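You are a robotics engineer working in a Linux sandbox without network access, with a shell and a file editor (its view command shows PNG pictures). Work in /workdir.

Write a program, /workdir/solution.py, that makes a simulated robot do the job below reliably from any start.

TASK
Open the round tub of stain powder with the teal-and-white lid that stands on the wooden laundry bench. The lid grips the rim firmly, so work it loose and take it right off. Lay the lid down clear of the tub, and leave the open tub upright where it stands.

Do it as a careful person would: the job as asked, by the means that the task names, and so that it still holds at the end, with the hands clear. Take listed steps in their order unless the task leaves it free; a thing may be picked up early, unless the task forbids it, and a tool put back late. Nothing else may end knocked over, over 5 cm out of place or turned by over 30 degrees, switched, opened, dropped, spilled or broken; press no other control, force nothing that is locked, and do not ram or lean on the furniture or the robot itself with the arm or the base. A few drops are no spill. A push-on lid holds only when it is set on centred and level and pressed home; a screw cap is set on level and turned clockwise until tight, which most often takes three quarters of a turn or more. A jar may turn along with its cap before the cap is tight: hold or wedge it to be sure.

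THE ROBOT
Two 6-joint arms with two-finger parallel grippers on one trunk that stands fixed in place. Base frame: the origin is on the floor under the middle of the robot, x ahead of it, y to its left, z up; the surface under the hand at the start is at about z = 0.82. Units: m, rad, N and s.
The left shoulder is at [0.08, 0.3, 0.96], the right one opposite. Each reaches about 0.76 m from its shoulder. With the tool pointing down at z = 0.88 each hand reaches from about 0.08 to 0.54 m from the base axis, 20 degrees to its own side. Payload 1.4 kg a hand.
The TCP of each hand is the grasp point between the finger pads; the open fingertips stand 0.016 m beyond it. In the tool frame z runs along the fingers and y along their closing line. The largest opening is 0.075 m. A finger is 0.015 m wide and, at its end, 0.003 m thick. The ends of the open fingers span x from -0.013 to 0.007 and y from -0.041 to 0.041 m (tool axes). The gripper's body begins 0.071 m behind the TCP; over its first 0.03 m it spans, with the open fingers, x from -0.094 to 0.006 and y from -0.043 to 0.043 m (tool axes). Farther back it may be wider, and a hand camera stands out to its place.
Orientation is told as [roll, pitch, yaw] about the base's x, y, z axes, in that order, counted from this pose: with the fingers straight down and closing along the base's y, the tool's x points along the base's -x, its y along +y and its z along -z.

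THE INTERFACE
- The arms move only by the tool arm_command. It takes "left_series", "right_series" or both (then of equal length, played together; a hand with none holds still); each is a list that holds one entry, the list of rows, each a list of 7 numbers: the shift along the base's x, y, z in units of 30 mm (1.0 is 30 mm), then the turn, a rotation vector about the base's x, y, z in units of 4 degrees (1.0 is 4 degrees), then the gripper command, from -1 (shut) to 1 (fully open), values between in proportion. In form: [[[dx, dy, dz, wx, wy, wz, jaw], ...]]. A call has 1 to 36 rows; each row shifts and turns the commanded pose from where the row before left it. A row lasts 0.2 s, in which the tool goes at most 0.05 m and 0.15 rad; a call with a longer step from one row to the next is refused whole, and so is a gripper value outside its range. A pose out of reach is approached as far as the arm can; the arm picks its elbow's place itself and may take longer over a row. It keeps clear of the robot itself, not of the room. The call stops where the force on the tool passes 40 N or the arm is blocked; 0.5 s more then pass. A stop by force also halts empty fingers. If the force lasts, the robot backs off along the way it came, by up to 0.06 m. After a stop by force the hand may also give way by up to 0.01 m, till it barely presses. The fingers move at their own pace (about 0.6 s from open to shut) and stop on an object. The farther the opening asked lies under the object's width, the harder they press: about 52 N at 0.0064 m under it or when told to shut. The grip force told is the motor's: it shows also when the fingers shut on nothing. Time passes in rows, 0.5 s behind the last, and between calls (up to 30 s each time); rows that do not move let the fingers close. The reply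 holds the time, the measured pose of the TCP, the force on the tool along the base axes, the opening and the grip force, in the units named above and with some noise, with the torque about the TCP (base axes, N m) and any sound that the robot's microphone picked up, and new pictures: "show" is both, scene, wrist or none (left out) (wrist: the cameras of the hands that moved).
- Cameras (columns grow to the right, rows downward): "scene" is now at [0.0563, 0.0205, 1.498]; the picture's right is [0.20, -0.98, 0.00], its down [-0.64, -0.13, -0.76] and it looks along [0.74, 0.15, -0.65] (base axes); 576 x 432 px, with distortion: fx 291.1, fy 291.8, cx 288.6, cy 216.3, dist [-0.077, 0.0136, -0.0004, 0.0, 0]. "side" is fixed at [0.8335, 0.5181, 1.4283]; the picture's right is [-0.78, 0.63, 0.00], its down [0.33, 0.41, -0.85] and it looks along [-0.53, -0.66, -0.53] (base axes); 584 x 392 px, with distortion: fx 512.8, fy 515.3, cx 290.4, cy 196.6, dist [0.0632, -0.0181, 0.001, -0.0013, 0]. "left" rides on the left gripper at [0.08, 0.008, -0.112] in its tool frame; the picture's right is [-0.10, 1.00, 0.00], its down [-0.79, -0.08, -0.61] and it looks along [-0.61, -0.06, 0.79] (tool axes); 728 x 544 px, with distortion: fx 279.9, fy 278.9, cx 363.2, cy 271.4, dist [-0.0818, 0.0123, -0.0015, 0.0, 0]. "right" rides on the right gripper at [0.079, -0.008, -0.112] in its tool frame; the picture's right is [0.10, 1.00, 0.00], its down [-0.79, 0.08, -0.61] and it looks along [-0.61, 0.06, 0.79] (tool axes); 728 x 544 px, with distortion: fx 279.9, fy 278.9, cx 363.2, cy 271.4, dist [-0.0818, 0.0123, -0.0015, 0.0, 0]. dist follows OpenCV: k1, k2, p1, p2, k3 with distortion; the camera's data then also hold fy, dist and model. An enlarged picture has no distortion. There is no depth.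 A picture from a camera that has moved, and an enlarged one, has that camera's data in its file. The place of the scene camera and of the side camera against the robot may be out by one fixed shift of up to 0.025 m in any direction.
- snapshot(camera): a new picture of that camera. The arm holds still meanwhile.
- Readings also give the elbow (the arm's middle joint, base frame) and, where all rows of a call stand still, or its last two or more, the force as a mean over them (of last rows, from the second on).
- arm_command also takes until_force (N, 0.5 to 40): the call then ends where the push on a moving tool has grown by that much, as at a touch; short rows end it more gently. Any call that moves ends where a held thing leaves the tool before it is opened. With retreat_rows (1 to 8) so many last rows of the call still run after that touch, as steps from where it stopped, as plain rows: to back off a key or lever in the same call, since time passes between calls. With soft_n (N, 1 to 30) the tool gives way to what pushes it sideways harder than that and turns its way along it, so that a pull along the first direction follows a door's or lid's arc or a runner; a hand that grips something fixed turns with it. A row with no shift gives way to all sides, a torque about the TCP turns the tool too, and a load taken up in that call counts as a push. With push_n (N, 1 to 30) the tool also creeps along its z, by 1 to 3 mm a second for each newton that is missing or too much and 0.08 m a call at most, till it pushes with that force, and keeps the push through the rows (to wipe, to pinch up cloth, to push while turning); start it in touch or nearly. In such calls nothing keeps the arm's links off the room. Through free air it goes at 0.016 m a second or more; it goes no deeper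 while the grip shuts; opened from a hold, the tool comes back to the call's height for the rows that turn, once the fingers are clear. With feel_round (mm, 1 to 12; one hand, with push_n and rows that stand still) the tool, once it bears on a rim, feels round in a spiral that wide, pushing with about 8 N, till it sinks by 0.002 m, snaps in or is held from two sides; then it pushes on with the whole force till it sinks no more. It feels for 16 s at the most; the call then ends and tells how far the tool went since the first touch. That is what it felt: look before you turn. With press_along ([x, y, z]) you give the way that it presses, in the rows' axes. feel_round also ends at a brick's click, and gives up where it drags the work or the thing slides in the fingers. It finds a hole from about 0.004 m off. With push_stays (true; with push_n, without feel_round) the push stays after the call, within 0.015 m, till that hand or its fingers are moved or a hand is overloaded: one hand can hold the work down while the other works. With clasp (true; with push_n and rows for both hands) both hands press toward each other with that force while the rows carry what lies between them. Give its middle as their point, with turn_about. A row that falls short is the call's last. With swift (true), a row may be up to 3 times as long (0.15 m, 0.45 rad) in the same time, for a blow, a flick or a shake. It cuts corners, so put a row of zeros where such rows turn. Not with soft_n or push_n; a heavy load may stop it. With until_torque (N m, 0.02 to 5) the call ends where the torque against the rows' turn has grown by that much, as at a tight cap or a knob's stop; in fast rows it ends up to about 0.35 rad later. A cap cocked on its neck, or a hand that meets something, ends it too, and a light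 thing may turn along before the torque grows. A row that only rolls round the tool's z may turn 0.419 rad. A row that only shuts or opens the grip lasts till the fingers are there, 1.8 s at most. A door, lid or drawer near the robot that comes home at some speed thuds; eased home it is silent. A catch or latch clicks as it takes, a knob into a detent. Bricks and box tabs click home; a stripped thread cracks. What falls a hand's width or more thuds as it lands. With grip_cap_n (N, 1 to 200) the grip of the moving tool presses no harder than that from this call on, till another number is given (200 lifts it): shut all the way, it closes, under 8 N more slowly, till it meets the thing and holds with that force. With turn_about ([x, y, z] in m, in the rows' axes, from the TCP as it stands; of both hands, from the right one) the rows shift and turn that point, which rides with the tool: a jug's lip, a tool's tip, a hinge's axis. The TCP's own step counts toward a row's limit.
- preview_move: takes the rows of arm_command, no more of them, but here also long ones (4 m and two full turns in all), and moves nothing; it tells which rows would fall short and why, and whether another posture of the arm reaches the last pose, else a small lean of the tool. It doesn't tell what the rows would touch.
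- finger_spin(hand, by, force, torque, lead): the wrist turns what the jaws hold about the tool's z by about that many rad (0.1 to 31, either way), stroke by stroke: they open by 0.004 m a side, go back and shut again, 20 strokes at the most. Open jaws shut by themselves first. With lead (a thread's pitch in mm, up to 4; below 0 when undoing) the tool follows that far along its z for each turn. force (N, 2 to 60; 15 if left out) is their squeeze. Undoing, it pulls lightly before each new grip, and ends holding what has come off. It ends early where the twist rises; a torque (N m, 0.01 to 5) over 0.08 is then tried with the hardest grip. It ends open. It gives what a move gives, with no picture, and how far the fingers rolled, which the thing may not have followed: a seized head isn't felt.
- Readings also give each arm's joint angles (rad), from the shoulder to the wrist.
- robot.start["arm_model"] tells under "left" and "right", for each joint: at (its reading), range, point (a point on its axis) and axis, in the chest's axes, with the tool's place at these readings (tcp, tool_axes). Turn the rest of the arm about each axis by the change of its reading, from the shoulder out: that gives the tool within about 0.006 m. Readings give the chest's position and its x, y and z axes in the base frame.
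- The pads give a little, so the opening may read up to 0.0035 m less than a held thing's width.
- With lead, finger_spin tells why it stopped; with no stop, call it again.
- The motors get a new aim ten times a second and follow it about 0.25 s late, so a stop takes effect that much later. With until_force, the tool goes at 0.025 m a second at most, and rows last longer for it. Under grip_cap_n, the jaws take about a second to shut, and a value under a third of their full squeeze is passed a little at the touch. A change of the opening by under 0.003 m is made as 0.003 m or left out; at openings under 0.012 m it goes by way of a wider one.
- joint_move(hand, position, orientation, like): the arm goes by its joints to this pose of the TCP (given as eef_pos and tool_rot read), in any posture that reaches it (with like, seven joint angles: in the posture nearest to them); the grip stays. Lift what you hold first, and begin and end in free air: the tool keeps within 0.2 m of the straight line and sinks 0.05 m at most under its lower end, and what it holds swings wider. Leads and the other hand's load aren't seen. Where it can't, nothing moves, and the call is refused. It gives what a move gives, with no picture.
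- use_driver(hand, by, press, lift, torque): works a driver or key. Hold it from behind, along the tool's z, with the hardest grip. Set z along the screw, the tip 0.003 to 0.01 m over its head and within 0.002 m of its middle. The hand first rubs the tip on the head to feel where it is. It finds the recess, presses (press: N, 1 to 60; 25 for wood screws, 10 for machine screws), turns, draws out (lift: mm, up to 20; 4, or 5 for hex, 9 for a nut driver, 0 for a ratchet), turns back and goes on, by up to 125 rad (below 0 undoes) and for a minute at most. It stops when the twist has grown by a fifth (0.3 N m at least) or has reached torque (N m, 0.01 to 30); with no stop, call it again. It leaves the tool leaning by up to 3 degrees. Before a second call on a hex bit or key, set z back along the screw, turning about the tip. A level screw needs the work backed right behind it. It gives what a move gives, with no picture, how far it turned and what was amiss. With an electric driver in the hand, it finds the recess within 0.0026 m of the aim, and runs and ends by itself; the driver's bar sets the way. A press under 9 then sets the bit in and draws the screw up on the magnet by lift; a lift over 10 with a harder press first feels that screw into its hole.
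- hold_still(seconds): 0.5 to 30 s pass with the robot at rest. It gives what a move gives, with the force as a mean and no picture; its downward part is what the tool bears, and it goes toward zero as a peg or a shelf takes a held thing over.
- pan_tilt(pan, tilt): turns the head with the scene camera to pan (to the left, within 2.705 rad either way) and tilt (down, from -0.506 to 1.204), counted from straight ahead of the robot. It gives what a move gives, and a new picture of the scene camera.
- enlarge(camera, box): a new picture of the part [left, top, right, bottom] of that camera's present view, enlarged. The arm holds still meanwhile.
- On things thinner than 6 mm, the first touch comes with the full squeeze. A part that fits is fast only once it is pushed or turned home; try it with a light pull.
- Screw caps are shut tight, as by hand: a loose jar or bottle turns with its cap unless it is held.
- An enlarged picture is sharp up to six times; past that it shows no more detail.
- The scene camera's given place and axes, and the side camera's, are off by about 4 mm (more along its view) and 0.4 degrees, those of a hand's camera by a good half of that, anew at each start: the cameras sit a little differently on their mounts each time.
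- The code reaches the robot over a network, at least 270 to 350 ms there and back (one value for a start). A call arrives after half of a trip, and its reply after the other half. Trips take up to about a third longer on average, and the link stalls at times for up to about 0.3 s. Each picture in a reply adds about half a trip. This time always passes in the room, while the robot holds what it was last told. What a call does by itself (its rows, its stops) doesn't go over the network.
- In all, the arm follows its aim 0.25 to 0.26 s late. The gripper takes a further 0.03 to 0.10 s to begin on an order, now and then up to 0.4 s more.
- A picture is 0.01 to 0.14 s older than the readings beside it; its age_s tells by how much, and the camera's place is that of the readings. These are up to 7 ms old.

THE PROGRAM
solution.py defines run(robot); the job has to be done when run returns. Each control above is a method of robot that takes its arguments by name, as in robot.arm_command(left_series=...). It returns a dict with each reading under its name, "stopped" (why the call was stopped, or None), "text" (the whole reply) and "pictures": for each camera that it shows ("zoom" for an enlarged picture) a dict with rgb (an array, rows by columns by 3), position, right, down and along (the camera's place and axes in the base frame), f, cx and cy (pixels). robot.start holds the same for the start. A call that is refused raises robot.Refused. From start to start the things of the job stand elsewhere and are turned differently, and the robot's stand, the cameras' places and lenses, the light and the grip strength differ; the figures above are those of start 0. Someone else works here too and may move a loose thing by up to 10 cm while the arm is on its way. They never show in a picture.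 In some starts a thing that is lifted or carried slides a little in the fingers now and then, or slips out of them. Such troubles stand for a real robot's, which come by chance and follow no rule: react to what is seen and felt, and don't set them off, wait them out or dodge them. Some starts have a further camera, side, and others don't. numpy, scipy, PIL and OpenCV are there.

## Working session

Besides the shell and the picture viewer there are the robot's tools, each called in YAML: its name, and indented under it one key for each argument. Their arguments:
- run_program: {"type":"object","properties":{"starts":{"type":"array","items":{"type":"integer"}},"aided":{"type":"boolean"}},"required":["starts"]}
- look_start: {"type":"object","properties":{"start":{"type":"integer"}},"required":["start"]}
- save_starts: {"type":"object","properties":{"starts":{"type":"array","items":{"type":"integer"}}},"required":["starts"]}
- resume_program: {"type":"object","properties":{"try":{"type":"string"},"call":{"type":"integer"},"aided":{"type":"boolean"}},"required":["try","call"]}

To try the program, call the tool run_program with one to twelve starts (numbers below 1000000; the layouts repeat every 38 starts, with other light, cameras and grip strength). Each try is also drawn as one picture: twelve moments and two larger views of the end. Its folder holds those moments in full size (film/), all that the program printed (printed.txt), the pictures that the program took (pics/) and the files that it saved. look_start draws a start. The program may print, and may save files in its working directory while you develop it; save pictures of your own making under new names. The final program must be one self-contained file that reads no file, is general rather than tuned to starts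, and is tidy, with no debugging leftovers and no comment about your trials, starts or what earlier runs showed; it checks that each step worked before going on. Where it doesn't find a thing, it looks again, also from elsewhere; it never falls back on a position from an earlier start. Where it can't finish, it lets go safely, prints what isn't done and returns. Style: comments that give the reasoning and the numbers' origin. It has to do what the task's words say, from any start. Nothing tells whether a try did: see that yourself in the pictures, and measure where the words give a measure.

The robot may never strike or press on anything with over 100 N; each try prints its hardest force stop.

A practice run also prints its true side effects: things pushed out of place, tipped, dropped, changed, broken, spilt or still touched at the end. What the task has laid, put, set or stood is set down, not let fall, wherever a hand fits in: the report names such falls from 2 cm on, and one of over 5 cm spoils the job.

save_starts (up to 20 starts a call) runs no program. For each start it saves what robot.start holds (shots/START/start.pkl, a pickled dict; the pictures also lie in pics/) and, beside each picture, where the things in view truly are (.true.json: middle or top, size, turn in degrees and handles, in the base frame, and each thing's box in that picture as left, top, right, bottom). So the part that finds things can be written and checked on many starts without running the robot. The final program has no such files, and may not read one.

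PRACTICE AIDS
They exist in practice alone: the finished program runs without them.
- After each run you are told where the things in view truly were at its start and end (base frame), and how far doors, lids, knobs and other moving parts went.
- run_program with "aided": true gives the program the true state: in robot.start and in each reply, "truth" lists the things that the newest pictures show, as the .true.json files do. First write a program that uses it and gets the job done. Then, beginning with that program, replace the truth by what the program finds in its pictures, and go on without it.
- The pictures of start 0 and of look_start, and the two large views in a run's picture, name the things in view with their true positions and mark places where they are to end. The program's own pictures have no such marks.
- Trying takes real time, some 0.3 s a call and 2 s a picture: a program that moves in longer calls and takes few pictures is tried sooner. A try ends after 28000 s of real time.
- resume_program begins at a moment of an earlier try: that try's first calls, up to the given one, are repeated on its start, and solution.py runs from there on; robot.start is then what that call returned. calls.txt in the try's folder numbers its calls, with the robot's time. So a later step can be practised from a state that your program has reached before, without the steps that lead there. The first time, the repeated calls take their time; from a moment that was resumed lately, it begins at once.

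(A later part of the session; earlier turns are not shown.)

```bash
cd /workdir && mkdir -p src && cat > src/a_base.py <<'E'
"""Open the snap-lid tub of stain powder and lay the lid on the bench.

The lid (112 mm) and the tub (about 100 mm) are both wider than the jaws (75 mm), so neither can
be gripped across. One hand (the prop) backs the tub with the V of its open fingers. From the
other side, the second hand (the prier) presses its lower fingertip on the tub's wall and opens
its jaws: the upper finger pushes the lid's lip up while friction at the lower one holds the tub
down. The two forces cancel within the hand, so nothing tips the tub and nothing flies when the
lid pops. The prier then pinches the loose lid's edge, lifts it off and lays it on bare bench.

The arms' readings are off by up to 2 cm and several degrees, so each hand is aligned by its own
camera. Units are m, rad and N; names ending in _DEG are in degrees.
"""
import cv2
import numpy as np
from scipy.spatial.transform import Rotation

# ---- The things, measured in pictures ----------------------------------------------------------
BENCH_Z = 0.82        # given with the job
LID_R, LID_H = 0.056, 0.010
TUB_H = 0.129         # bench to the top of the seated lid
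WALL_R_TOP, WALL_R_FOOT = 0.052, 0.046     # the wall's radius under the lip and at the bench
LABEL_TOP, LABEL_FOOT = 0.017, 0.126       # the label's edges, down from the lid's top
LID_TOP_Z = BENCH_Z + TUB_H

# ---- The robot ---------------------------------------------------------------------------------
HANDS = ("left", "right")
SIDE = {"left": 1, "right": -1}
MAX_GAP = 0.075
TIP_Z = 0.016         # fingertips beyond the TCP
JOINTS = [0, 1, 3, 4, 5, 6]                # the third of the seven readings is no real joint
# The joints act as springs (N m / rad): read force against the command's offset.
JOINT_STIFFNESS = np.array([80.0, 80.0, 80.0, 10.0, 10.0, 10.0])
TOOL_DOWN = np.diag([-1.0, 1.0, -1.0])     # tool axes at roll = pitch = yaw = 0
UP = np.array([0.0, 0.0, 1.0])


class Trouble(Exception):
    """A step did not work and cannot be mended where it happened."""


# ---- Geometry ----------------------------------------------------------------------------------
def unit(v):
    return np.asarray(v, float) / np.linalg.norm(v, axis=-1, keepdims=True)


def turn(rotvec):
    return cv2.Rodrigues(np.asarray(rotvec, float))[0]


def turn_between(start, end):
    return Rotation.from_matrix(end @ start.T).as_rotvec()


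def heading(azimuth_deg, dip_deg=0.0):
    """Unit vector at this azimuth (from x toward y), dipping below the level."""
    azimuth, dip = np.radians([azimuth_deg, dip_deg])
    return np.array([np.cos(azimuth) * np.cos(dip), np.sin(azimuth) * np.cos(dip), -np.sin(dip)])


def axes_from(z, y):
    """Axes (as columns) with this z, and y as near to the given one as can be."""
    z = unit(z)
    y = unit(y - z * (y @ z))
    return np.column_stack([np.cross(y, z), y, z])


def wall_radius(depth):
    """The tub's radius so far under the lid's top."""
    return WALL_R_TOP + (WALL_R_FOOT - WALL_R_TOP) * (depth - LID_H) / (TUB_H - LID_H)


class Kinematics:
    """One arm's chain, from the model that the robot gives. A pose is (position, axes)."""

    def __init__(self, start, hand):
        model, chest = start["arm_model"][hand], np.array(start["chest position"])
        self.zero = np.array(model["at"])[JOINTS]
        self.low, self.high = np.array(model["range"])[JOINTS].T
        self.points = np.array(model["point"])[JOINTS] + chest
        self.axes = unit(np.array(model["axis"])[JOINTS])
        self.tcp = np.array(model["tcp"]) + chest
        self.tool = Rotation.from_matrix(np.array(model["tool_axes"]).T).as_matrix()

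    def chain(self, q):
        """The tool's pose and the Jacobian at these joint angles."""
        rot, shift, points, axes = np.eye(3), np.zeros(3), [], []
        for point, axis, angle in zip(self.points, self.axes, q - self.zero):
            points.append(rot @ point + shift)
            axes.append(rot @ axis)
            step = turn(axis * angle)
            shift, rot = shift + rot @ (point - step @ point), rot @ step
        tcp, axes = rot @ self.tcp + shift, np.array(axes)
        return (tcp, rot @ self.tool), np.vstack([np.cross(axes, tcp - points).T, axes.T])

    def pose(self, q):
        return self.chain(q)[0]

    def solve(self, pose, q):
        """Joint angles near q for this pose, and how far they fall short (m; 1 rad as 0.2 m)."""
        weight = np.array([1, 1, 1, 0.2, 0.2, 0.2])
        for _ in range(40):
            (tcp, axes), jac = self.chain(q)
            miss = np.r_[pose[0] - tcp, turn_between(axes, pose[1])] * weight
            if np.linalg.norm(miss) < 2e-5:
                break
            jac = jac * weight[:, None]
            step = jac.T @ np.linalg.solve(jac @ jac.T + 1e-4 * np.eye(6), miss)
            q = np.clip(q + step / max(1.0, np.abs(step).max() / 0.4), self.low, self.high)
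        return q, np.linalg.norm(miss)

    def margin(self, q):
        """Least distance to a joint's end, or to the stretched elbow (its last 0.4 rad)."""
        return min((q - self.low).min(), (self.high - q).min(), q[2] - self.low[2] - 0.4)

    def wind_up(self, q, force, at):
        """Joint offsets by which the springs press with this force at this point (tool axes)."""
        (_, axes), jac = self.chain(q)
        return jac.T @ np.r_[force, np.cross(axes @ at, force)] / JOINT_STIFFNESS


E
cat > src/b_rig.py <<'E'
# ---- Moving ------------------------------------------------------------------------------------
class Rig:
    """Both arms. Rows are steps of the commanded pose, so that pose is tracked here."""

    def __init__(self, robot):
        self.robot, self.reply, self.heard = robot, robot.start, ""
        self.kin = {hand: Kinematics(robot.start, hand) for hand in HANDS}
        self.aim = {hand: self.joints(hand) for hand in HANDS}
        self.opening = {hand: MAX_GAP for hand in HANDS}

    def joints(self, hand):
        """The joint angles, refined by the tool's pose, which is read more finely."""
        rough = np.array(self.reply[hand + "_joint angles"])[JOINTS]
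        return self.kin[hand].solve(self.pose(hand), rough)[0]

    def pose(self, hand):
        axes = Rotation.from_euler("xyz", self.reply[hand + "_tool_rot"]).as_matrix() @ TOOL_DOWN
        return np.array(self.reply[hand + "_eef_pos"]), axes

    def gap(self, hand):
        return self.reply[hand + "_finger_gap"]

    def solve(self, hand, pose, near=None):
        q, miss = self.kin[hand].solve(pose, self.aim[hand] if near is None else near)
        if miss > 0.012:
            raise Trouble(f"the {hand} arm cannot reach {np.round(pose[0], 3)}")
        return q

    def move(self, aims, gaps=None, step=0.025, rest=1, **options):
        """Take the joints straight to their aims, at most `step` m a row, both arms together."""
        self.opening.update(gaps or {})
        goals = {hand: self.aim[hand] for hand in gaps or {}}
        goals.update({hand: np.clip(q, self.kin[hand].low, self.kin[hand].high)
                      for hand, q in aims.items()})
        count = max(self._row_count(hand, goal, step) for hand, goal in goals.items())
        ways = {hand: np.r_[np.linspace(self.aim[hand], goal, count + 1), np.tile(goal, (rest, 1))]
                for hand, goal in goals.items()}
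        for first in range(0, count + rest, 36):                # a call takes 36 rows
            parts = {hand: way[first:first + 37] for hand, way in ways.items()}
            series = {hand + "_series": [self._rows(hand, part)] for hand, part in parts.items()}
            self.reply = self.robot.arm_command(**series, **options)
            self.heard += " ".join(line for line in self.reply["text"].splitlines()
                                   if "heard" in line)
            if self.reply["stopped"]:
                self.aim.update({hand: self.joints(hand) for hand in goals})
                raise Stopped(self.reply["stopped"])
            self.aim.update({hand: part[-1] for hand, part in parts.items()})

    def _row_count(self, hand, goal, step):
        """Rows needed so that none shifts more than `step` or turns more than 0.12 rad."""
        poses = [self.kin[hand].pose(q) for q in np.linspace(self.aim[hand], goal, 9)]
        need = max(max(np.linalg.norm(b[0] - a[0]) / step,
                       np.linalg.norm(turn_between(a[1], b[1])) / 0.12)
                   for a, b in zip(poses, poses[1:]))
        return max(1, int(np.ceil(8 * need)))

    def _rows(self, hand, way):
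        poses = [self.kin[hand].pose(q) for q in way]
        jaw = float(np.clip(2 * self.opening[hand] / MAX_GAP - 1, -1, 1))
        return [((b[0] - a[0]) / 0.03).tolist()
                + (np.degrees(turn_between(a[1], b[1])) / 4).tolist() + [jaw]
                for a, b in zip(poses, poses[1:])]

    def go(self, poses, gaps=None, step=0.025, within=None):
        """Move to these poses. With `within`, feed what each joint still lacks back into its
        aim until the tool reads that near: friction leaves it up to 7 mm short."""
        goals = {hand: self.solve(hand, pose) for hand, pose in poses.items()}
        self.move(goals, gaps, step)
        for _ in range(5 if within else 0):
            off = [hand for hand, q in goals.items() if self._miss(hand, q) > within]
            if not off:
                break
            self.move({hand: self.aim[hand] + goals[hand] - self.joints(hand) for hand in off})

    def _miss(self, hand, q):
        """How far the tool is from where these angles put it; a degree counts as 1.5 mm."""
        (tcp, axes), (goal, goal_axes) = self.pose(hand), self.kin[hand].pose(q)
        return max(np.linalg.norm(tcp - goal),
                   0.085 * np.linalg.norm(turn_between(axes, goal_axes)))

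    def picture(self, camera):
        self.reply = {**self.reply, **self.robot.snapshot(camera=camera)}
        return self.reply["pictures"][camera]


E
python3 - <<'E'
s=open('/workdir/src/a_base.py').read()
s=s.replace('''    """A step did not work and cannot be mended where it happened."""
''','''    """A step did not work."""


class Stopped(Trouble):
    """The robot ended a move early."""
''')
open('/workdir/src/a_base.py','w').write(s)
E
cat > src/d_plan.py <<'E'
# ---- Where the hands go ------------------------------------------------------------------------
PRY_SKEW_DEG, PRY_DIP_DEG, PRY_LEAN_DEG = 45, 6, 9
PRY_DEPTH = 0.031
PRY_GAP = 0.008
PROP_DIP_DEG = 15
PROP_DEPTH = 0.033
SQUEEZES = (22, 27, 31)


class Stance:
    """How the hands meet the tub. Poses are relative to the middle of the lid's top."""

    def __init__(self, prier, push_deg, prop_skew_deg):
        self.prier, self.prop = prier, HANDS[1 - HANDS.index(prier)]
        self.sense = -SIDE[prier]
        self.push_deg, self.prop_skew_deg = push_deg, prop_skew_deg
        self.push = self.heading(push_deg)

    def heading(self, azimuth_deg, dip_deg=0.0):
        return heading(self.sense * azimuth_deg, dip_deg)

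    def pry_point(self, gap):
        return np.array([0.003, -self.sense * (gap / 2 + 0.001), TIP_Z])

    def pry_pose(self, back=0.0):
        z = self.heading(self.push_deg - PRY_SKEW_DEG, PRY_DIP_DEG)
        along = self.heading(self.push_deg - 90)
        y = UP - np.tan(np.radians(PRY_LEAN_DEG)) * self.push
        axes = axes_from(z, self.sense * (y - along * (y @ z) / (along @ z)))
        touch = -self.push * (wall_radius(PRY_DEPTH) + back) - UP * PRY_DEPTH
        return touch - axes @ self.pry_point(PRY_GAP), axes

    def prop_pose(self, back=0.0):
        azimuth = self.push_deg - 180 + self.prop_skew_deg
        level = self.heading(azimuth)
        axes = axes_from(self.heading(azimuth, PROP_DIP_DEG), np.cross(UP, level))
        chord = np.sqrt(wall_radius(PROP_DEPTH) ** 2 - (MAX_GAP / 2) ** 2)
        return -level * (chord + back) - UP * PROP_DEPTH - axes @ [-0.005, 0, TIP_Z], axes

    def poses(self, back):
        return {self.prier: self.pry_pose(back), self.prop: self.prop_pose(back)}

    def seeds(self):
        s = self.sense
        return {self.prier: np.array([0.3, 0.8, 1.8, -1.0, 1.57 - s * 0.57, s * 1.7]),
                self.prop: np.array([0.1, 0.5, 1.9, -0.3, 1.57 - s * 0.9, -s * 0.5])}
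E
cat > t_plan.py <<'E'
import pickle
for f in('a_base','b_rig','d_plan'): exec(open(f'src/{f}.py').read())
np.set_printoptions(precision=2,suppress=True,linewidth=200)
s=pickle.load(open('shots/0/start.pkl','rb'))
K={h:Kinematics(s,h) for h in HANDS}
for h in HANDS: print(K[h].axes, K[h].low,K[h].high)
for pr,y in(('right',0.1),('left',-0.1)):
    st=Stance(pr,105,25)
    for h,(p,R) in st.poses(0).items():
        print(pr,h,K[h].solve((p+[0.53,y,0.949],R),st.seeds()[h]),R[:,0])
E
python3 t_plan.py
```

```text
[[ 0.    0.   -1.  ]
 [ 0.    1.    0.  ]
 [ 0.    1.    0.  ]
 [ 0.    1.    0.  ]
 [ 1.   -0.    0.  ]
 [-0.    0.01  1.  ]] [-2.58 -1.54  0.03 -1.54  0.03 -2.06] [3.02 2.06 3.05 1.54 3.11 2.06]
[[ 0.    0.    1.  ]
 [ 0.    1.    0.  ]
 [ 0.    1.    0.  ]
 [ 0.    1.    0.  ]
 [-1.    0.   -0.01]
 [ 0.01  0.01 -1.  ]] [-2.58 -1.54  0.03 -1.54  0.03 -2.06] [3.02 2.06 3.05 1.54 3.11 2.06]
right right (array([ 0.37,  0.89,  1.78, -0.96,  0.9 ,  1.8 ]), np.float64(4.870260762112157e-07)) [-0.81  0.5   0.31]
right left (array([ 0.14,  0.32,  2.31, -0.71,  0.86, -0.23]), np.float64(8.436903178329629e-07)) [-0.17  0.2  -0.97]
left left (array([ 0.42,  1.13,  1.82, -1.19,  0.91, -2.06]), np.float64(0.5006730509679781)) [-0.81 -0.5   0.31]
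left right (array([ 0.14,  0.32,  2.31, -0.71,  0.86, -0.23]), np.float64(7.048741491747575e-07)) [-0.17 -0.2  -0.97]
```

```bash
cd /workdir && ls -la . src runs | head -100 && cat src/a_base.py src/b_rig.py src/d_plan.py
```

```text
.:
total 120
drwxr-xr-x  8 agent agent 4096 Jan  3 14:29 .
drwxr-xr-x 22 root  root  4096 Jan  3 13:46 ..
-rw-r--r--  1 agent agent  853 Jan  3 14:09 an4.py
-rw-r--r--  1 agent agent 3480 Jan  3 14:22 arm.py
-rw-r--r--  1 agent agent 1458 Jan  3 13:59 e1.py
-rw-r--r--  1 agent agent  682 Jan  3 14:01 e2.py
-rw-r--r--  1 agent agent  772 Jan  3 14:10 e3.py
-rw-r--r--  1 agent agent  553 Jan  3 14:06 e4.py
-rw-r--r--  1 agent agent 1349 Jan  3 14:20 e5.py
-rw-r--r--  1 agent agent 1319 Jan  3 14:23 e6.py
-rwxr-xr-x  1 agent agent  116 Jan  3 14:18 last.sh
-rw-r--r--  1 agent agent 2617 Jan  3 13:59 lib.py
-rw-r--r--  1 agent agent  808 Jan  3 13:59 meas.py
-rwxr-xr-x  1 agent agent   47 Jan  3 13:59 mk.sh
-rw-r--r--  1 agent agent  717 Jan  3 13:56 mont.py
-rw-r--r--  1 agent agent  435 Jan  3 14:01 mv.py
drwxr-xr-x  2 agent agent 4096 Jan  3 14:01 my
drwxr-xr-x  2 agent agent 4096 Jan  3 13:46 pics
-rw-r--r--  1 agent agent 1189 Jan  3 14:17 reach.py
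-rw-r--r--  1 agent agent 1225 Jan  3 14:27 reach2.py
drwxr-xr-x 12 agent agent 4096 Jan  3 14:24 runs
drwxr-xr-x 40 agent agent 4096 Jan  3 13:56 shots
-rw-r--r--  1 agent agent 7416 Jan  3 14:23 solution.py
drwxr-xr-x  2 agent agent 4096 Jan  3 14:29 src
drwxr-xr-x  3 agent agent 4096 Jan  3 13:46 start0
-rw-r--r--  1 agent agent  659 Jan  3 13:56 summ.py
-rw-r--r--  1 agent agent  462 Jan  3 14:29 t_plan.py
-rw-r--r--  1 agent agent  581 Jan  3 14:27 t_scene.py
-rw-r--r--  1 agent agent 1425 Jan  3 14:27 vis.py

runs:
total 48
drwxr-xr-x 12 agent agent 4096 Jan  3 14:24 .
drwxr-xr-x  8 agent agent 4096 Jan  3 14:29 ..
drwxr-xr-x  4 agent agent 4096 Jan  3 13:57 003_start0
drwxr-xr-x  4 agent agent 4096 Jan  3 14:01 004_start0
drwxr-xr-x  4 agent agent 4096 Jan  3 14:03 005_start0
drwxr-xr-x  4 agent agent 4096 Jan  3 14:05 006_start0
drwxr-xr-x  4 agent agent 4096 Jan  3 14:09 007_start0
drwxr-xr-x  4 agent agent 4096 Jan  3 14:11 008_start0
drwxr-xr-x  4 agent agent 4096 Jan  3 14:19 009_start0
drwxr-xr-x  4 agent agent 4096 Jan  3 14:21 010_start0
drwxr-xr-x  4 agent agent 4096 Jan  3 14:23 011_start0
drwxr-xr-x  4 agent agent 4096 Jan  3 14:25 012_start0

src:
total 28
drwxr-xr-x 2 agent agent 4096 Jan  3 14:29 .
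drwxr-xr-x 8 agent agent 4096 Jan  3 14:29 ..
-rw-r--r-- 1 agent agent 5399 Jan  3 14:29 a_base.py
-rw-r--r-- 1 agent agent 4514 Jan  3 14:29 b_rig.py
-rw-r--r-- 1 agent agent 1973 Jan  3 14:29 d_plan.py
"""Open the snap-lid tub of stain powder and lay the lid on the bench.

The lid (112 mm) and the tub (about 100 mm) are both wider than the jaws (75 mm), so neither can
be gripped across. One hand (the prop) backs the tub with the V of its open fingers. From the
other side, the second hand (the prier) presses its lower fingertip on the tub's wall and opens
its jaws: the upper finger pushes the lid's lip up while friction at the lower one holds the tub
down. The two forces cancel within the hand, so nothing tips the tub and nothing flies when the
lid pops. The prier then pinches the loose lid's edge, lifts it off and lays it on bare bench.

The arms' readings are off by up to 2 cm and several degrees, so each hand is aligned by its own
camera. Units are m, rad and N; names ending in _DEG are in degrees.
"""
import cv2
import numpy as np
from scipy.spatial.transform import Rotation

# ---- The things, measured in pictures ----------------------------------------------------------
BENCH_Z = 0.82        # given with the job
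LID_R, LID_H = 0.056, 0.010
TUB_H = 0.129         # bench to the top of the seated lid
WALL_R_TOP, WALL_R_FOOT = 0.052, 0.046     # the wall's radius under the lip and at the bench
LABEL_TOP, LABEL_FOOT = 0.017, 0.126       # the label's edges, down from the lid's top
LID_TOP_Z = BENCH_Z + TUB_H

# ---- The robot ---------------------------------------------------------------------------------
HANDS = ("left", "right")
SIDE = {"left": 1, "right": -1}
MAX_GAP = 0.075
TIP_Z = 0.016         # fingertips beyond the TCP
JOINTS = [0, 1, 3, 4, 5, 6]                # the third of the seven readings is no real joint
# The joints act as springs (N m / rad): read force against the command's offset.
JOINT_STIFFNESS = np.array([80.0, 80.0, 80.0, 10.0, 10.0, 10.0])
TOOL_DOWN = np.diag([-1.0, 1.0, -1.0])     # tool axes at roll = pitch = yaw = 0
UP = np.array([0.0, 0.0, 1.0])


class Trouble(Exception):
    """A step did not work."""


class Stopped(Trouble):
    """The robot ended a move early."""


# ---- Geometry ----------------------------------------------------------------------------------
def unit(v):
    return np.asarray(v, float) / np.linalg.norm(v, axis=-1, keepdims=True)


def turn(rotvec):
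    return cv2.Rodrigues(np.asarray(rotvec, float))[0]


def turn_between(start, end):
    return Rotation.from_matrix(end @ start.T).as_rotvec()


def heading(azimuth_deg, dip_deg=0.0):
    """Unit vector at this azimuth (from x toward y), dipping below the level."""
    azimuth, dip = np.radians([azimuth_deg, dip_deg])
    return np.array([np.cos(azimuth) * np.cos(dip), np.sin(azimuth) * np.cos(dip), -np.sin(dip)])


def axes_from(z, y):
    """Axes (as columns) with this z, and y as near to the given one as can be."""
    z = unit(z)
    y = unit(y - z * (y @ z))
    return np.column_stack([np.cross(y, z), y, z])


def wall_radius(depth):
    """The tub's radius so far under the lid's top."""
    return WALL_R_TOP + (WALL_R_FOOT - WALL_R_TOP) * (depth - LID_H) / (TUB_H - LID_H)


class Kinematics:
    """One arm's chain, from the model that the robot gives. A pose is (position, axes)."""

    def __init__(self, start, hand):
        model, chest = start["arm_model"][hand], np.array(start["chest position"])
        self.zero = np.array(model["at"])[JOINTS]
        self.low, self.high = np.array(model["range"])[JOINTS].T
        self.points = np.array(model["point"])[JOINTS] + chest
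        self.axes = unit(np.array(model["axis"])[JOINTS])
        self.tcp = np.array(model["tcp"]) + chest
        self.tool = Rotation.from_matrix(np.array(model["tool_axes"]).T).as_matrix()

    def chain(self, q):
        """The tool's pose and the Jacobian at these joint angles."""
        rot, shift, points, axes = np.eye(3), np.zeros(3), [], []
        for point, axis, angle in zip(self.points, self.axes, q - self.zero):
            points.append(rot @ point + shift)
            axes.append(rot @ axis)
            step = turn(axis * angle)
            shift, rot = shift + rot @ (point - step @ point), rot @ step
        tcp, axes = rot @ self.tcp + shift, np.array(axes)
        return (tcp, rot @ self.tool), np.vstack([np.cross(axes, tcp - points).T, axes.T])

    def pose(self, q):
        return self.chain(q)[0]

    def solve(self, pose, q):
        """Joint angles near q for this pose, and how far they fall short (m; 1 rad as 0.2 m)."""
        weight = np.array([1, 1, 1, 0.2, 0.2, 0.2])
        for _ in range(40):
            (tcp, axes), jac = self.chain(q)
            miss = np.r_[pose[0] - tcp, turn_between(axes, pose[1])] * weight
            if np.linalg.norm(miss) < 2e-5:
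                break
            jac = jac * weight[:, None]
            step = jac.T @ np.linalg.solve(jac @ jac.T + 1e-4 * np.eye(6), miss)
            q = np.clip(q + step / max(1.0, np.abs(step).max() / 0.4), self.low, self.high)
        return q, np.linalg.norm(miss)

    def margin(self, q):
        """Least distance to a joint's end, or to the stretched elbow (its last 0.4 rad)."""
        return min((q - self.low).min(), (self.high - q).min(), q[2] - self.low[2] - 0.4)

    def wind_up(self, q, force, at):
        """Joint offsets by which the springs press with this force at this point (tool axes)."""
        (_, axes), jac = self.chain(q)
        return jac.T @ np.r_[force, np.cross(axes @ at, force)] / JOINT_STIFFNESS


# ---- Moving ------------------------------------------------------------------------------------
class Rig:
    """Both arms. Rows are steps of the commanded pose, so that pose is tracked here."""

    def __init__(self, robot):
        self.robot, self.reply, self.heard = robot, robot.start, ""
        self.kin = {hand: Kinematics(robot.start, hand) for hand in HANDS}
        self.aim = {hand: self.joints(hand) for hand in HANDS}
        self.opening = {hand: MAX_GAP for hand in HANDS}

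    def joints(self, hand):
        """The joint angles, refined by the tool's pose, which is read more finely."""
        rough = np.array(self.reply[hand + "_joint angles"])[JOINTS]
        return self.kin[hand].solve(self.pose(hand), rough)[0]

    def pose(self, hand):
        axes = Rotation.from_euler("xyz", self.reply[hand + "_tool_rot"]).as_matrix() @ TOOL_DOWN
        return np.array(self.reply[hand + "_eef_pos"]), axes

    def gap(self, hand):
        return self.reply[hand + "_finger_gap"]

    def solve(self, hand, pose, near=None):
        q, miss = self.kin[hand].solve(pose, self.aim[hand] if near is None else near)
        if miss > 0.012:
            raise Trouble(f"the {hand} arm cannot reach {np.round(pose[0], 3)}")
        return q

    def move(self, aims, gaps=None, step=0.025, rest=1, **options):
        """Take the joints straight to their aims, at most `step` m a row, both arms together."""
        self.opening.update(gaps or {})
        goals = {hand: self.aim[hand] for hand in gaps or {}}
        goals.update({hand: np.clip(q, self.kin[hand].low, self.kin[hand].high)
                      for hand, q in aims.items()})
        count = max(self._row_count(hand, goal, step) for hand, goal in goals.items())
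        ways = {hand: np.r_[np.linspace(self.aim[hand], goal, count + 1), np.tile(goal, (rest, 1))]
                for hand, goal in goals.items()}
        for first in range(0, count + rest, 36):                # a call takes 36 rows
            parts = {hand: way[first:first + 37] for hand, way in ways.items()}
            series = {hand + "_series": [self._rows(hand, part)] for hand, part in parts.items()}
            self.reply = self.robot.arm_command(**series, **options)
            self.heard += " ".join(line for line in self.reply["text"].splitlines()
                                   if "heard" in line)
            if self.reply["stopped"]:
                self.aim.update({hand: self.joints(hand) for hand in goals})
                raise Stopped(self.reply["stopped"])
            self.aim.update({hand: part[-1] for hand, part in parts.items()})

    def _row_count(self, hand, goal, step):
        """Rows needed so that none shifts more than `step` or turns more than 0.12 rad."""
        poses = [self.kin[hand].pose(q) for q in np.linspace(self.aim[hand], goal, 9)]
        need = max(max(np.linalg.norm(b[0] - a[0]) / step,
                       np.linalg.norm(turn_between(a[1], b[1])) / 0.12)
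                   for a, b in zip(poses, poses[1:]))
        return max(1, int(np.ceil(8 * need)))

    def _rows(self, hand, way):
        poses = [self.kin[hand].pose(q) for q in way]
        jaw = float(np.clip(2 * self.opening[hand] / MAX_GAP - 1, -1, 1))
        return [((b[0] - a[0]) / 0.03).tolist()
                + (np.degrees(turn_between(a[1], b[1])) / 4).tolist() + [jaw]
                for a, b in zip(poses, poses[1:])]

    def go(self, poses, gaps=None, step=0.025, within=None):
        """Move to these poses. With `within`, feed what each joint still lacks back into its
        aim until the tool reads that near: friction leaves it up to 7 mm short."""
        goals = {hand: self.solve(hand, pose) for hand, pose in poses.items()}
        self.move(goals, gaps, step)
        for _ in range(5 if within else 0):
            off = [hand for hand, q in goals.items() if self._miss(hand, q) > within]
            if not off:
                break
            self.move({hand: self.aim[hand] + goals[hand] - self.joints(hand) for hand in off})

    def _miss(self, hand, q):
        """How far the tool is from where these angles put it; a degree counts as 1.5 mm."""
        (tcp, axes), (goal, goal_axes) = self.pose(hand), self.kin[hand].pose(q)
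        return max(np.linalg.norm(tcp - goal),
                   0.085 * np.linalg.norm(turn_between(axes, goal_axes)))

    def picture(self, camera):
        self.reply = {**self.reply, **self.robot.snapshot(camera=camera)}
        return self.reply["pictures"][camera]


# ---- Where the hands go ------------------------------------------------------------------------
PRY_SKEW_DEG, PRY_DIP_DEG, PRY_LEAN_DEG = 45, 6, 9
PRY_DEPTH = 0.031
PRY_GAP = 0.008
PROP_DIP_DEG = 15
PROP_DEPTH = 0.033
SQUEEZES = (22, 27, 31)


class Stance:
    """How the hands meet the tub. Poses are relative to the middle of the lid's top."""

    def __init__(self, prier, push_deg, prop_skew_deg):
        self.prier, self.prop = prier, HANDS[1 - HANDS.index(prier)]
        self.sense = -SIDE[prier]
        self.push_deg, self.prop_skew_deg = push_deg, prop_skew_deg
        self.push = self.heading(push_deg)

    def heading(self, azimuth_deg, dip_deg=0.0):
        return heading(self.sense * azimuth_deg, dip_deg)

    def pry_point(self, gap):
        return np.array([0.003, -self.sense * (gap / 2 + 0.001), TIP_Z])

    def pry_pose(self, back=0.0):
        z = self.heading(self.push_deg - PRY_SKEW_DEG, PRY_DIP_DEG)
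        along = self.heading(self.push_deg - 90)
        y = UP - np.tan(np.radians(PRY_LEAN_DEG)) * self.push
        axes = axes_from(z, self.sense * (y - along * (y @ z) / (along @ z)))
        touch = -self.push * (wall_radius(PRY_DEPTH) + back) - UP * PRY_DEPTH
        return touch - axes @ self.pry_point(PRY_GAP), axes

    def prop_pose(self, back=0.0):
        azimuth = self.push_deg - 180 + self.prop_skew_deg
        level = self.heading(azimuth)
        axes = axes_from(self.heading(azimuth, PROP_DIP_DEG), np.cross(UP, level))
        chord = np.sqrt(wall_radius(PROP_DEPTH) ** 2 - (MAX_GAP / 2) ** 2)
        return -level * (chord + back) - UP * PROP_DEPTH - axes @ [-0.005, 0, TIP_Z], axes

    def poses(self, back):
        return {self.prier: self.pry_pose(back), self.prop: self.prop_pose(back)}

    def seeds(self):
        s = self.sense
        return {self.prier: np.array([0.3, 0.8, 1.8, -1.0, 1.57 - s * 0.57, s * 1.7]),
                self.prop: np.array([0.1, 0.5, 1.9, -0.3, 1.57 - s * 0.9, -s * 0.5])}
```

```bash
cd /workdir && cat vis.py lib.py arm.py e6.py mk.sh mv.py t_plan.py t_scene.py last.sh
```

```text
BENCH_Z=0.82
TUB_H=0.129
LID_R=0.056
DISC_R=0.040
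def tealness(rgb):
    c=np.asarray(rgb,np.float32)
    return (np.minimum(c[...,1],c[...,2])-c[...,0])/(c.sum(-1)+25)
def sample(img,uv):
    uv=np.asarray(uv,np.float32); flat=uv.reshape(-1,2); n=len(flat); w=1024
    pad=np.zeros((-(-n//w)*w,2),np.float32); pad[:n]=flat
    out=cv2.remap(img,pad.reshape(-1,w,2),None,cv2.INTER_LINEAR,borderMode=cv2.BORDER_CONSTANT,borderValue=0)
    return out.reshape((-1,)+img.shape[2:])[:n].reshape(uv.shape[:-1]+img.shape[2:])
CELL=0.002
GX,GY=np.arange(0.2,1.0,CELL),np.arange(-0.6,0.6,CELL)
def plan_view(pic,z):
    X=np.stack([*np.meshgrid(GX,GY,indexing='ij'),np.full((len(GX),len(GY)),z)],-1)
    d=X-pic['position']; depth=d@pic['along']
    uv=project(pic,X); uv[depth<0.45*np.linalg.norm(d,axis=-1)]=-10
    return sample(pic['rgb'].astype(np.float32),uv)
def ring_kernel(r0,r1):
    a=np.arange(-35,36)*CELL; r=np.hypot(*np.meshgrid(a,a))
    k=((r>=r0)&(r<=r1)).astype(np.float32); return k/k.sum()
def find_lid(pic,z):
    view=plan_view(pic,z); t=tealness(view)
    teal=np.clip((t-0.08)/0.07,0,1)
    ring=cv2.filter2D(teal,-1,ring_kernel(0.043,0.053))
    pale=(1-teal)*(view.min(-1)>0.6*view.max(-1))*(view.min(-1)>40)
    disc=cv2.filter2D(pale.astype(np.float32),-1,ring_kernel(0.0,0.038))
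    score=ring*disc
    i,j=np.unravel_index(score.argmax(),score.shape)
    return np.array([GX[i],GY[j]]),score[i,j],score
import numpy as np, cv2
from scipy.spatial.transform import Rotation as Rot
DOWN=np.diag([-1.,1.,-1.])
UP=np.array([0,0,1.])
def unit(v):
    v=np.asarray(v,float); return v/np.linalg.norm(v)
def rv(v): return Rot.from_rotvec(np.asarray(v,float)).as_matrix()
def logR(R): return Rot.from_matrix(R).as_rotvec()
def rpy2R(r): return Rot.from_euler('xyz',r).as_matrix()@DOWN
def R2rpy(R): return Rot.from_matrix(R@DOWN).as_euler('xyz')
def frame(z,y):
    z=unit(z); y=np.asarray(y,float); y=unit(y-z*(y@z)); return np.column_stack([np.cross(y,z),y,z])
def project(p,X):
    d=np.asarray(X,float)-p['position']
    z=d@p['along']; x=d@p['right']/z; y=d@p['down']/z
    if 'dist' in p:
        k1,k2,p1,p2,k3=p['dist']; r2=x*x+y*y; k=1+k1*r2+k2*r2*r2+k3*r2**3
        x,y=x*k+2*p1*x*y+p2*(r2+2*x*x), y*k+p1*(r2+2*y*y)+2*p2*x*y
    return np.stack([p['cx']+p['f']*x,p['cy']+p.get('fy',p['f'])*y],-1)
def rays(p,uv):
    uv=np.asarray(uv,float)
    xd=(uv[...,0]-p['cx'])/p['f']; yd=(uv[...,1]-p['cy'])/p.get('fy',p['f'])
    x,y=xd.copy(),yd.copy()
    if 'dist' in p:
        k1,k2,p1,p2,k3=p['dist']
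        for _ in range(12):
            r2=x*x+y*y;k=1+k1*r2+k2*r2*r2+k3*r2**3
            x,y=(xd-2*p1*x*y-p2*(r2+2*x*x))/k,(yd-p1*(r2+2*y*y)-2*p2*x*y)/k
    return x[...,None]*p['right']+y[...,None]*p['down']+p['along']
class Kin:
    def __init__(s,start,hand):
        m=start['arm_model'][hand]; c=np.array(start['chest position'])
        s.idx=[0,1,3,4,5,6]
        s.at=np.array(m['at'])[s.idx]; s.rng=np.array(m['range'])[s.idx]
        s.pt=np.array(m['point'])[s.idx]+c; s.ax=np.array([unit(m['axis'][i]) for i in s.idx])
        s.tcp=np.array(m['tcp'])+c; s.R=Rot.from_matrix(np.array(m['tool_axes']).T).as_matrix()
    def fk(s,q,full=False):
        R=np.eye(3);t=np.zeros(3);P=[];A=[]
        for i in range(6):
            P.append(R@s.pt[i]+t);A.append(R@s.ax[i])
            Ri=rv(s.ax[i]*(q[i]-s.at[i])); t=t+R@(s.pt[i]-Ri@s.pt[i]); R=R@Ri
        p=R@s.tcp+t
        if full:
            P=np.array(P);A=np.array(A)
            return p,R@s.R,np.vstack([np.cross(A,p-P).T,A.T]),P
        return p,R@s.R
    def ik(s,p,R,q0=None,it=80):
        q=np.array(s.at if q0 is None else q0,float)
        w=np.array([1,1,1,.2,.2,.2])
        for _ in range(it):
            pp,RR,J,_P=s.fk(q,True)
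            e=np.r_[p-pp,logR(R@RR.T)]*w
            if np.linalg.norm(e)<1e-5:break
            J=J*w[:,None]
            dq=J.T@np.linalg.solve(J@J.T+1e-4*np.eye(6),e)
            dq*=min(1,0.4/max(1e-9,np.abs(dq).max()))
            q=np.clip(q+dq,s.rng[:,0],s.rng[:,1])
        return q,np.linalg.norm(e)
class Rig:
    def __init__(s,robot):
        s.robot=robot; s.r=robot.start; s.rec=[]
        s.cmd={h:s.pose(h) for h in('left','right')}
        s.jaw={h:1.0 for h in s.cmd}
        s.kin={h:Kin(robot.start,h) for h in s.cmd} if 'arm_model' in robot.start else None
    def pose(s,h): return np.array(s.r[h+'_eef_pos'],float),rpy2R(s.r[h+'_tool_rot'])
    def q(s,h): return np.array(s.r[h+'_joint angles'])[[0,1,3,4,5,6]]
    def go(s,left=None,right=None,v=0.03,w=0.12,n=None,hold=0,tag='',**kw):
        T={h:t for h,t in(('left',left),('right',right)) if t is not None}
        N=1;D={}
        for h,(p,R,j) in T.items():
            p0,R0=s.cmd[h]
            p=p0 if p is None else np.asarray(p,float); R=R0 if R is None else R; j=s.jaw[h] if j is None else j
            D[h]=(p-p0,logR(R@R0.T),j,p,R)
            N=max(N,int(np.ceil(max(np.linalg.norm(p-p0)/v,np.linalg.norm(D[h][1])/w))))
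        N=n or N
        rows={h:[[*(d[0]/N/0.03),*(np.degrees(d[1])/N/4),d[2]]]*N+[[0]*6+[d[2]]]*hold for h,d in D.items()}
        for i in range(0,N+hold,36):
            s.r=s.robot.arm_command(**{h+'_series':[[[float(x) for x in r] for r in rows[h][i:i+36]]] for h in rows},**kw)
            if s.r['stopped']: print('STOPPED',s.r['stopped']);break
        for h,d in D.items(): s.cmd[h]=(d[3],d[4]); s.jaw[h]=d[2]
        s.log(tag,list(T))
        s.rec.append(dict(tag=tag,cmd=dict(s.cmd),r={k:v for k,v in s.r.items() if k!='pictures'}))
        import pickle; pickle.dump(s.rec,open('rec.pkl','wb'))
        return s.r
    def log(s,tag,hands=('left','right')):
        r=s.r
        for h in hands:
            p,R=s.pose(h)
            print(f"{tag:10s} t{r['t']:.1f} {h[0]} p{np.round(p,4)} e{np.round((p-s.cmd[h][0])*1e3,1)} eR{np.round(np.degrees(logR(R@s.cmd[h][1].T)),1)} F{r[h+'_contact_force']} T{r[h+'_wrist_torque']} gap{r[h+'_finger_gap']} g{r[h+'_grasp_force']}")
        o=' '.join(f"{t['name'][-3:]} {t['centre']} y{t['yaw']:.0f} t{t['tilt']}" for t in r.get('truth') or [] if t['name'] in('lid','stain powder tub'))
        if o and o!=getattr(s,'o',''): print('      ',o)
        s.o=o
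        for l in r['text'].split('\n'):
            if 'sound' in l or 'hear' in l: print('      ',l)
def truth(r,name):
    for t in r.get('truth') or []:
        if t['name']==name: return t
def zoom(robot,r,cam,X,half):
    p=robot.start['pictures'][cam] if cam in('scene','side') else r['pictures'][cam]
    u,v=project(p,X); h=p['f']*half/((X-p['position'])@p['along']); H,W=p['rgb'].shape[:2]
    return robot.enlarge(camera=cam,box=[int(max(0,u-h*4/3)),int(max(0,v-h)),int(min(W,u+h*4/3)),int(min(H,v+h))])
KP=np.array([80,80,80,10,10,10.])
def dirv(az,t=0):
    az,t=np.radians([az,t]); return np.array([np.cos(az)*np.cos(t),np.sin(az)*np.cos(t),-np.sin(t)])
def ff(g,h,pose,F,at=(0,0,0.014)):
    """commanded pose that makes the hand, held at pose, exert F at tool point at"""
    k=g.kin[h]; p,R=pose
    q,e=k.ik(p,R,g.q(h)); J=k.fk(q,True)[2]
    F=np.asarray(F,float)
    qc=q+J.T@np.r_[F,np.cross(R@np.array(at),F)]/KP
    m=np.minimum(qc-k.rng[:,0],k.rng[:,1]-qc)
    if e>1e-3 or m.min()<0: print('   ff limit',h,e,np.round(qc,2))
    return k.fk(np.clip(qc,k.rng[:,0],k.rng[:,1]))
def jaw(gap): return float(np.clip(gap/0.0375-1,-1,1))
def settle(g,h,p,R,n=3,tol=0.0015,tag='settle',**kw):
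    for i in range(n):
        e=p-g.pose(h)[0]
        if np.linalg.norm(e)<tol:break
        g.go(**{h:(g.cmd[h][0]+e,None,None)},n=2,hold=1,tag=tag,**kw)
def run(robot):
    g=Rig(robot)
    c=np.array([0.527,0.076,0.])
    d=dirv(78); RB=frame(dirv(78,-10),UP)
    e=dirv(-72); RA=frame(dirv(-72,15),np.cross(UP,e))
    hB=0.916; hA=0.922
    g.go(right=([0.42,-0.25,0.98],DOWN,1),left=([0.42,0.3,0.95],DOWN,1),tag='up')
    g.go(right=(c-d*0.10+UP*(hB+0.02),RB,jaw(0.012)),left=(c-e*0.11+UP*hA,RA,1),tag='near')
    g.go(right=(c-d*0.08+UP*hB,RB,None),left=(c-e*0.06+UP*hA,RA,1),tag='near',v=0.01)
    g.go(right=(c-d*0.06+UP*hB,RB,None),left=(c-e*0.046+UP*hA,RA,1),tag='touch',v=0.004,show='wrist')
    zoom(robot,g.r,'right',g.pose('right')[0]+d*0.016,0.04)
    A=g.pose('left');B=g.pose('right')
    for N in (8,16,24):
        g.go(left=(*ff(g,'left',A,-N*d-0.12*N*UP),None),right=(*ff(g,'right',B,N*d,at=(0,-0.007,0.016)),None),n=5,hold=2,tag=f'N{N}')
    g.r=robot.snapshot(camera='right') and g.r
    for gap in (0.015,0.018,0.021,0.024,0.027,0.031,0.035):
        Bp=(B[0]+B[1][:,1]*(gap-0.012)/2,B[1])
        g.go(right=(*ff(g,'right',Bp,N*d,at=(0,-gap/2-0.001,0.016)),jaw(gap)),n=2,hold=3,tag=f'gap{gap}',show='wrist')
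        zoom(robot,g.r,'right',g.pose('right')[0]+d*0.016,0.04)
        l,t=truth(g.r,'lid'),truth(g.r,'stain powder tub')
        if g.r['stopped'] or l is None or t['tilt']>6 or l['tilt']>6: break
    zoom(robot,g.r,'scene',c+UP*0.92,0.1)
#!/bin/bash
cat lib.py arm.py $1 > solution.py
import sys,cv2,glob
from mont import mont
d=sys.argv[1]; cols=int(sys.argv[2]); sc=float(sys.argv[3])
if not d.startswith('runs'): d=glob.glob(f'runs/{int(d):03d}_*')[0]
ims=[]
for a in sys.argv[4:]:
    for f in sorted(glob.glob(f'{d}/pics/{a}.png') or glob.glob(f'{d}/{a}.png')):
        im=cv2.imread(f)[...,::-1].copy(); cv2.putText(im,f.split('/')[-1][:-4],(5,20),0,0.7,(255,255,0),2); ims.append(im)
mont(ims,cols,'my/v.png',sc)
import pickle
for f in('a_base','b_rig','d_plan'): exec(open(f'src/{f}.py').read())
np.set_printoptions(precision=2,suppress=True,linewidth=200)
s=pickle.load(open('shots/0/start.pkl','rb'))
K={h:Kinematics(s,h) for h in HANDS}
for h in HANDS: print(K[h].axes, K[h].low,K[h].high)
for pr,y in(('right',0.1),('left',-0.1)):
    st=Stance(pr,105,25)
    for h,(p,R) in st.poses(0).items():
        print(pr,h,K[h].solve((p+[0.53,y,0.949],R),st.seeds()[h]),R[:,0])
from lib import *
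exec(open('vis.py').read())
import pickle,json
for i in range(38):
    s=pickle.load(open(f'shots/{i}/start.pkl','rb'))
    tr=[t for t in json.load(open(f'shots/{i}/pics/000_scene.true.json'))['things'] if t['name']=='lid']
    c=np.array(tr[0]['centre'][:2])
    o=[]
    for cam in('scene','side'):
        xy,sc,S=find_lid(s['pictures'][cam],0.949)
        far=np.hypot(*np.meshgrid(GX-xy[0],GY-xy[1],indexing='ij'))>0.03
        o.append(f"{np.round((xy-c)*1e3).astype(int)} {sc:.2f} {S[far].max():.2f}")
    print(i,*o,sep='\t',end='\n' if i%2 else ' || ')
#!/bin/bash
d=$(ls -d /workdir/runs/* | tail -1); echo $d; ls $d/pics | grep png | grep -v ^000 | tr '\n' ' '; echo
```

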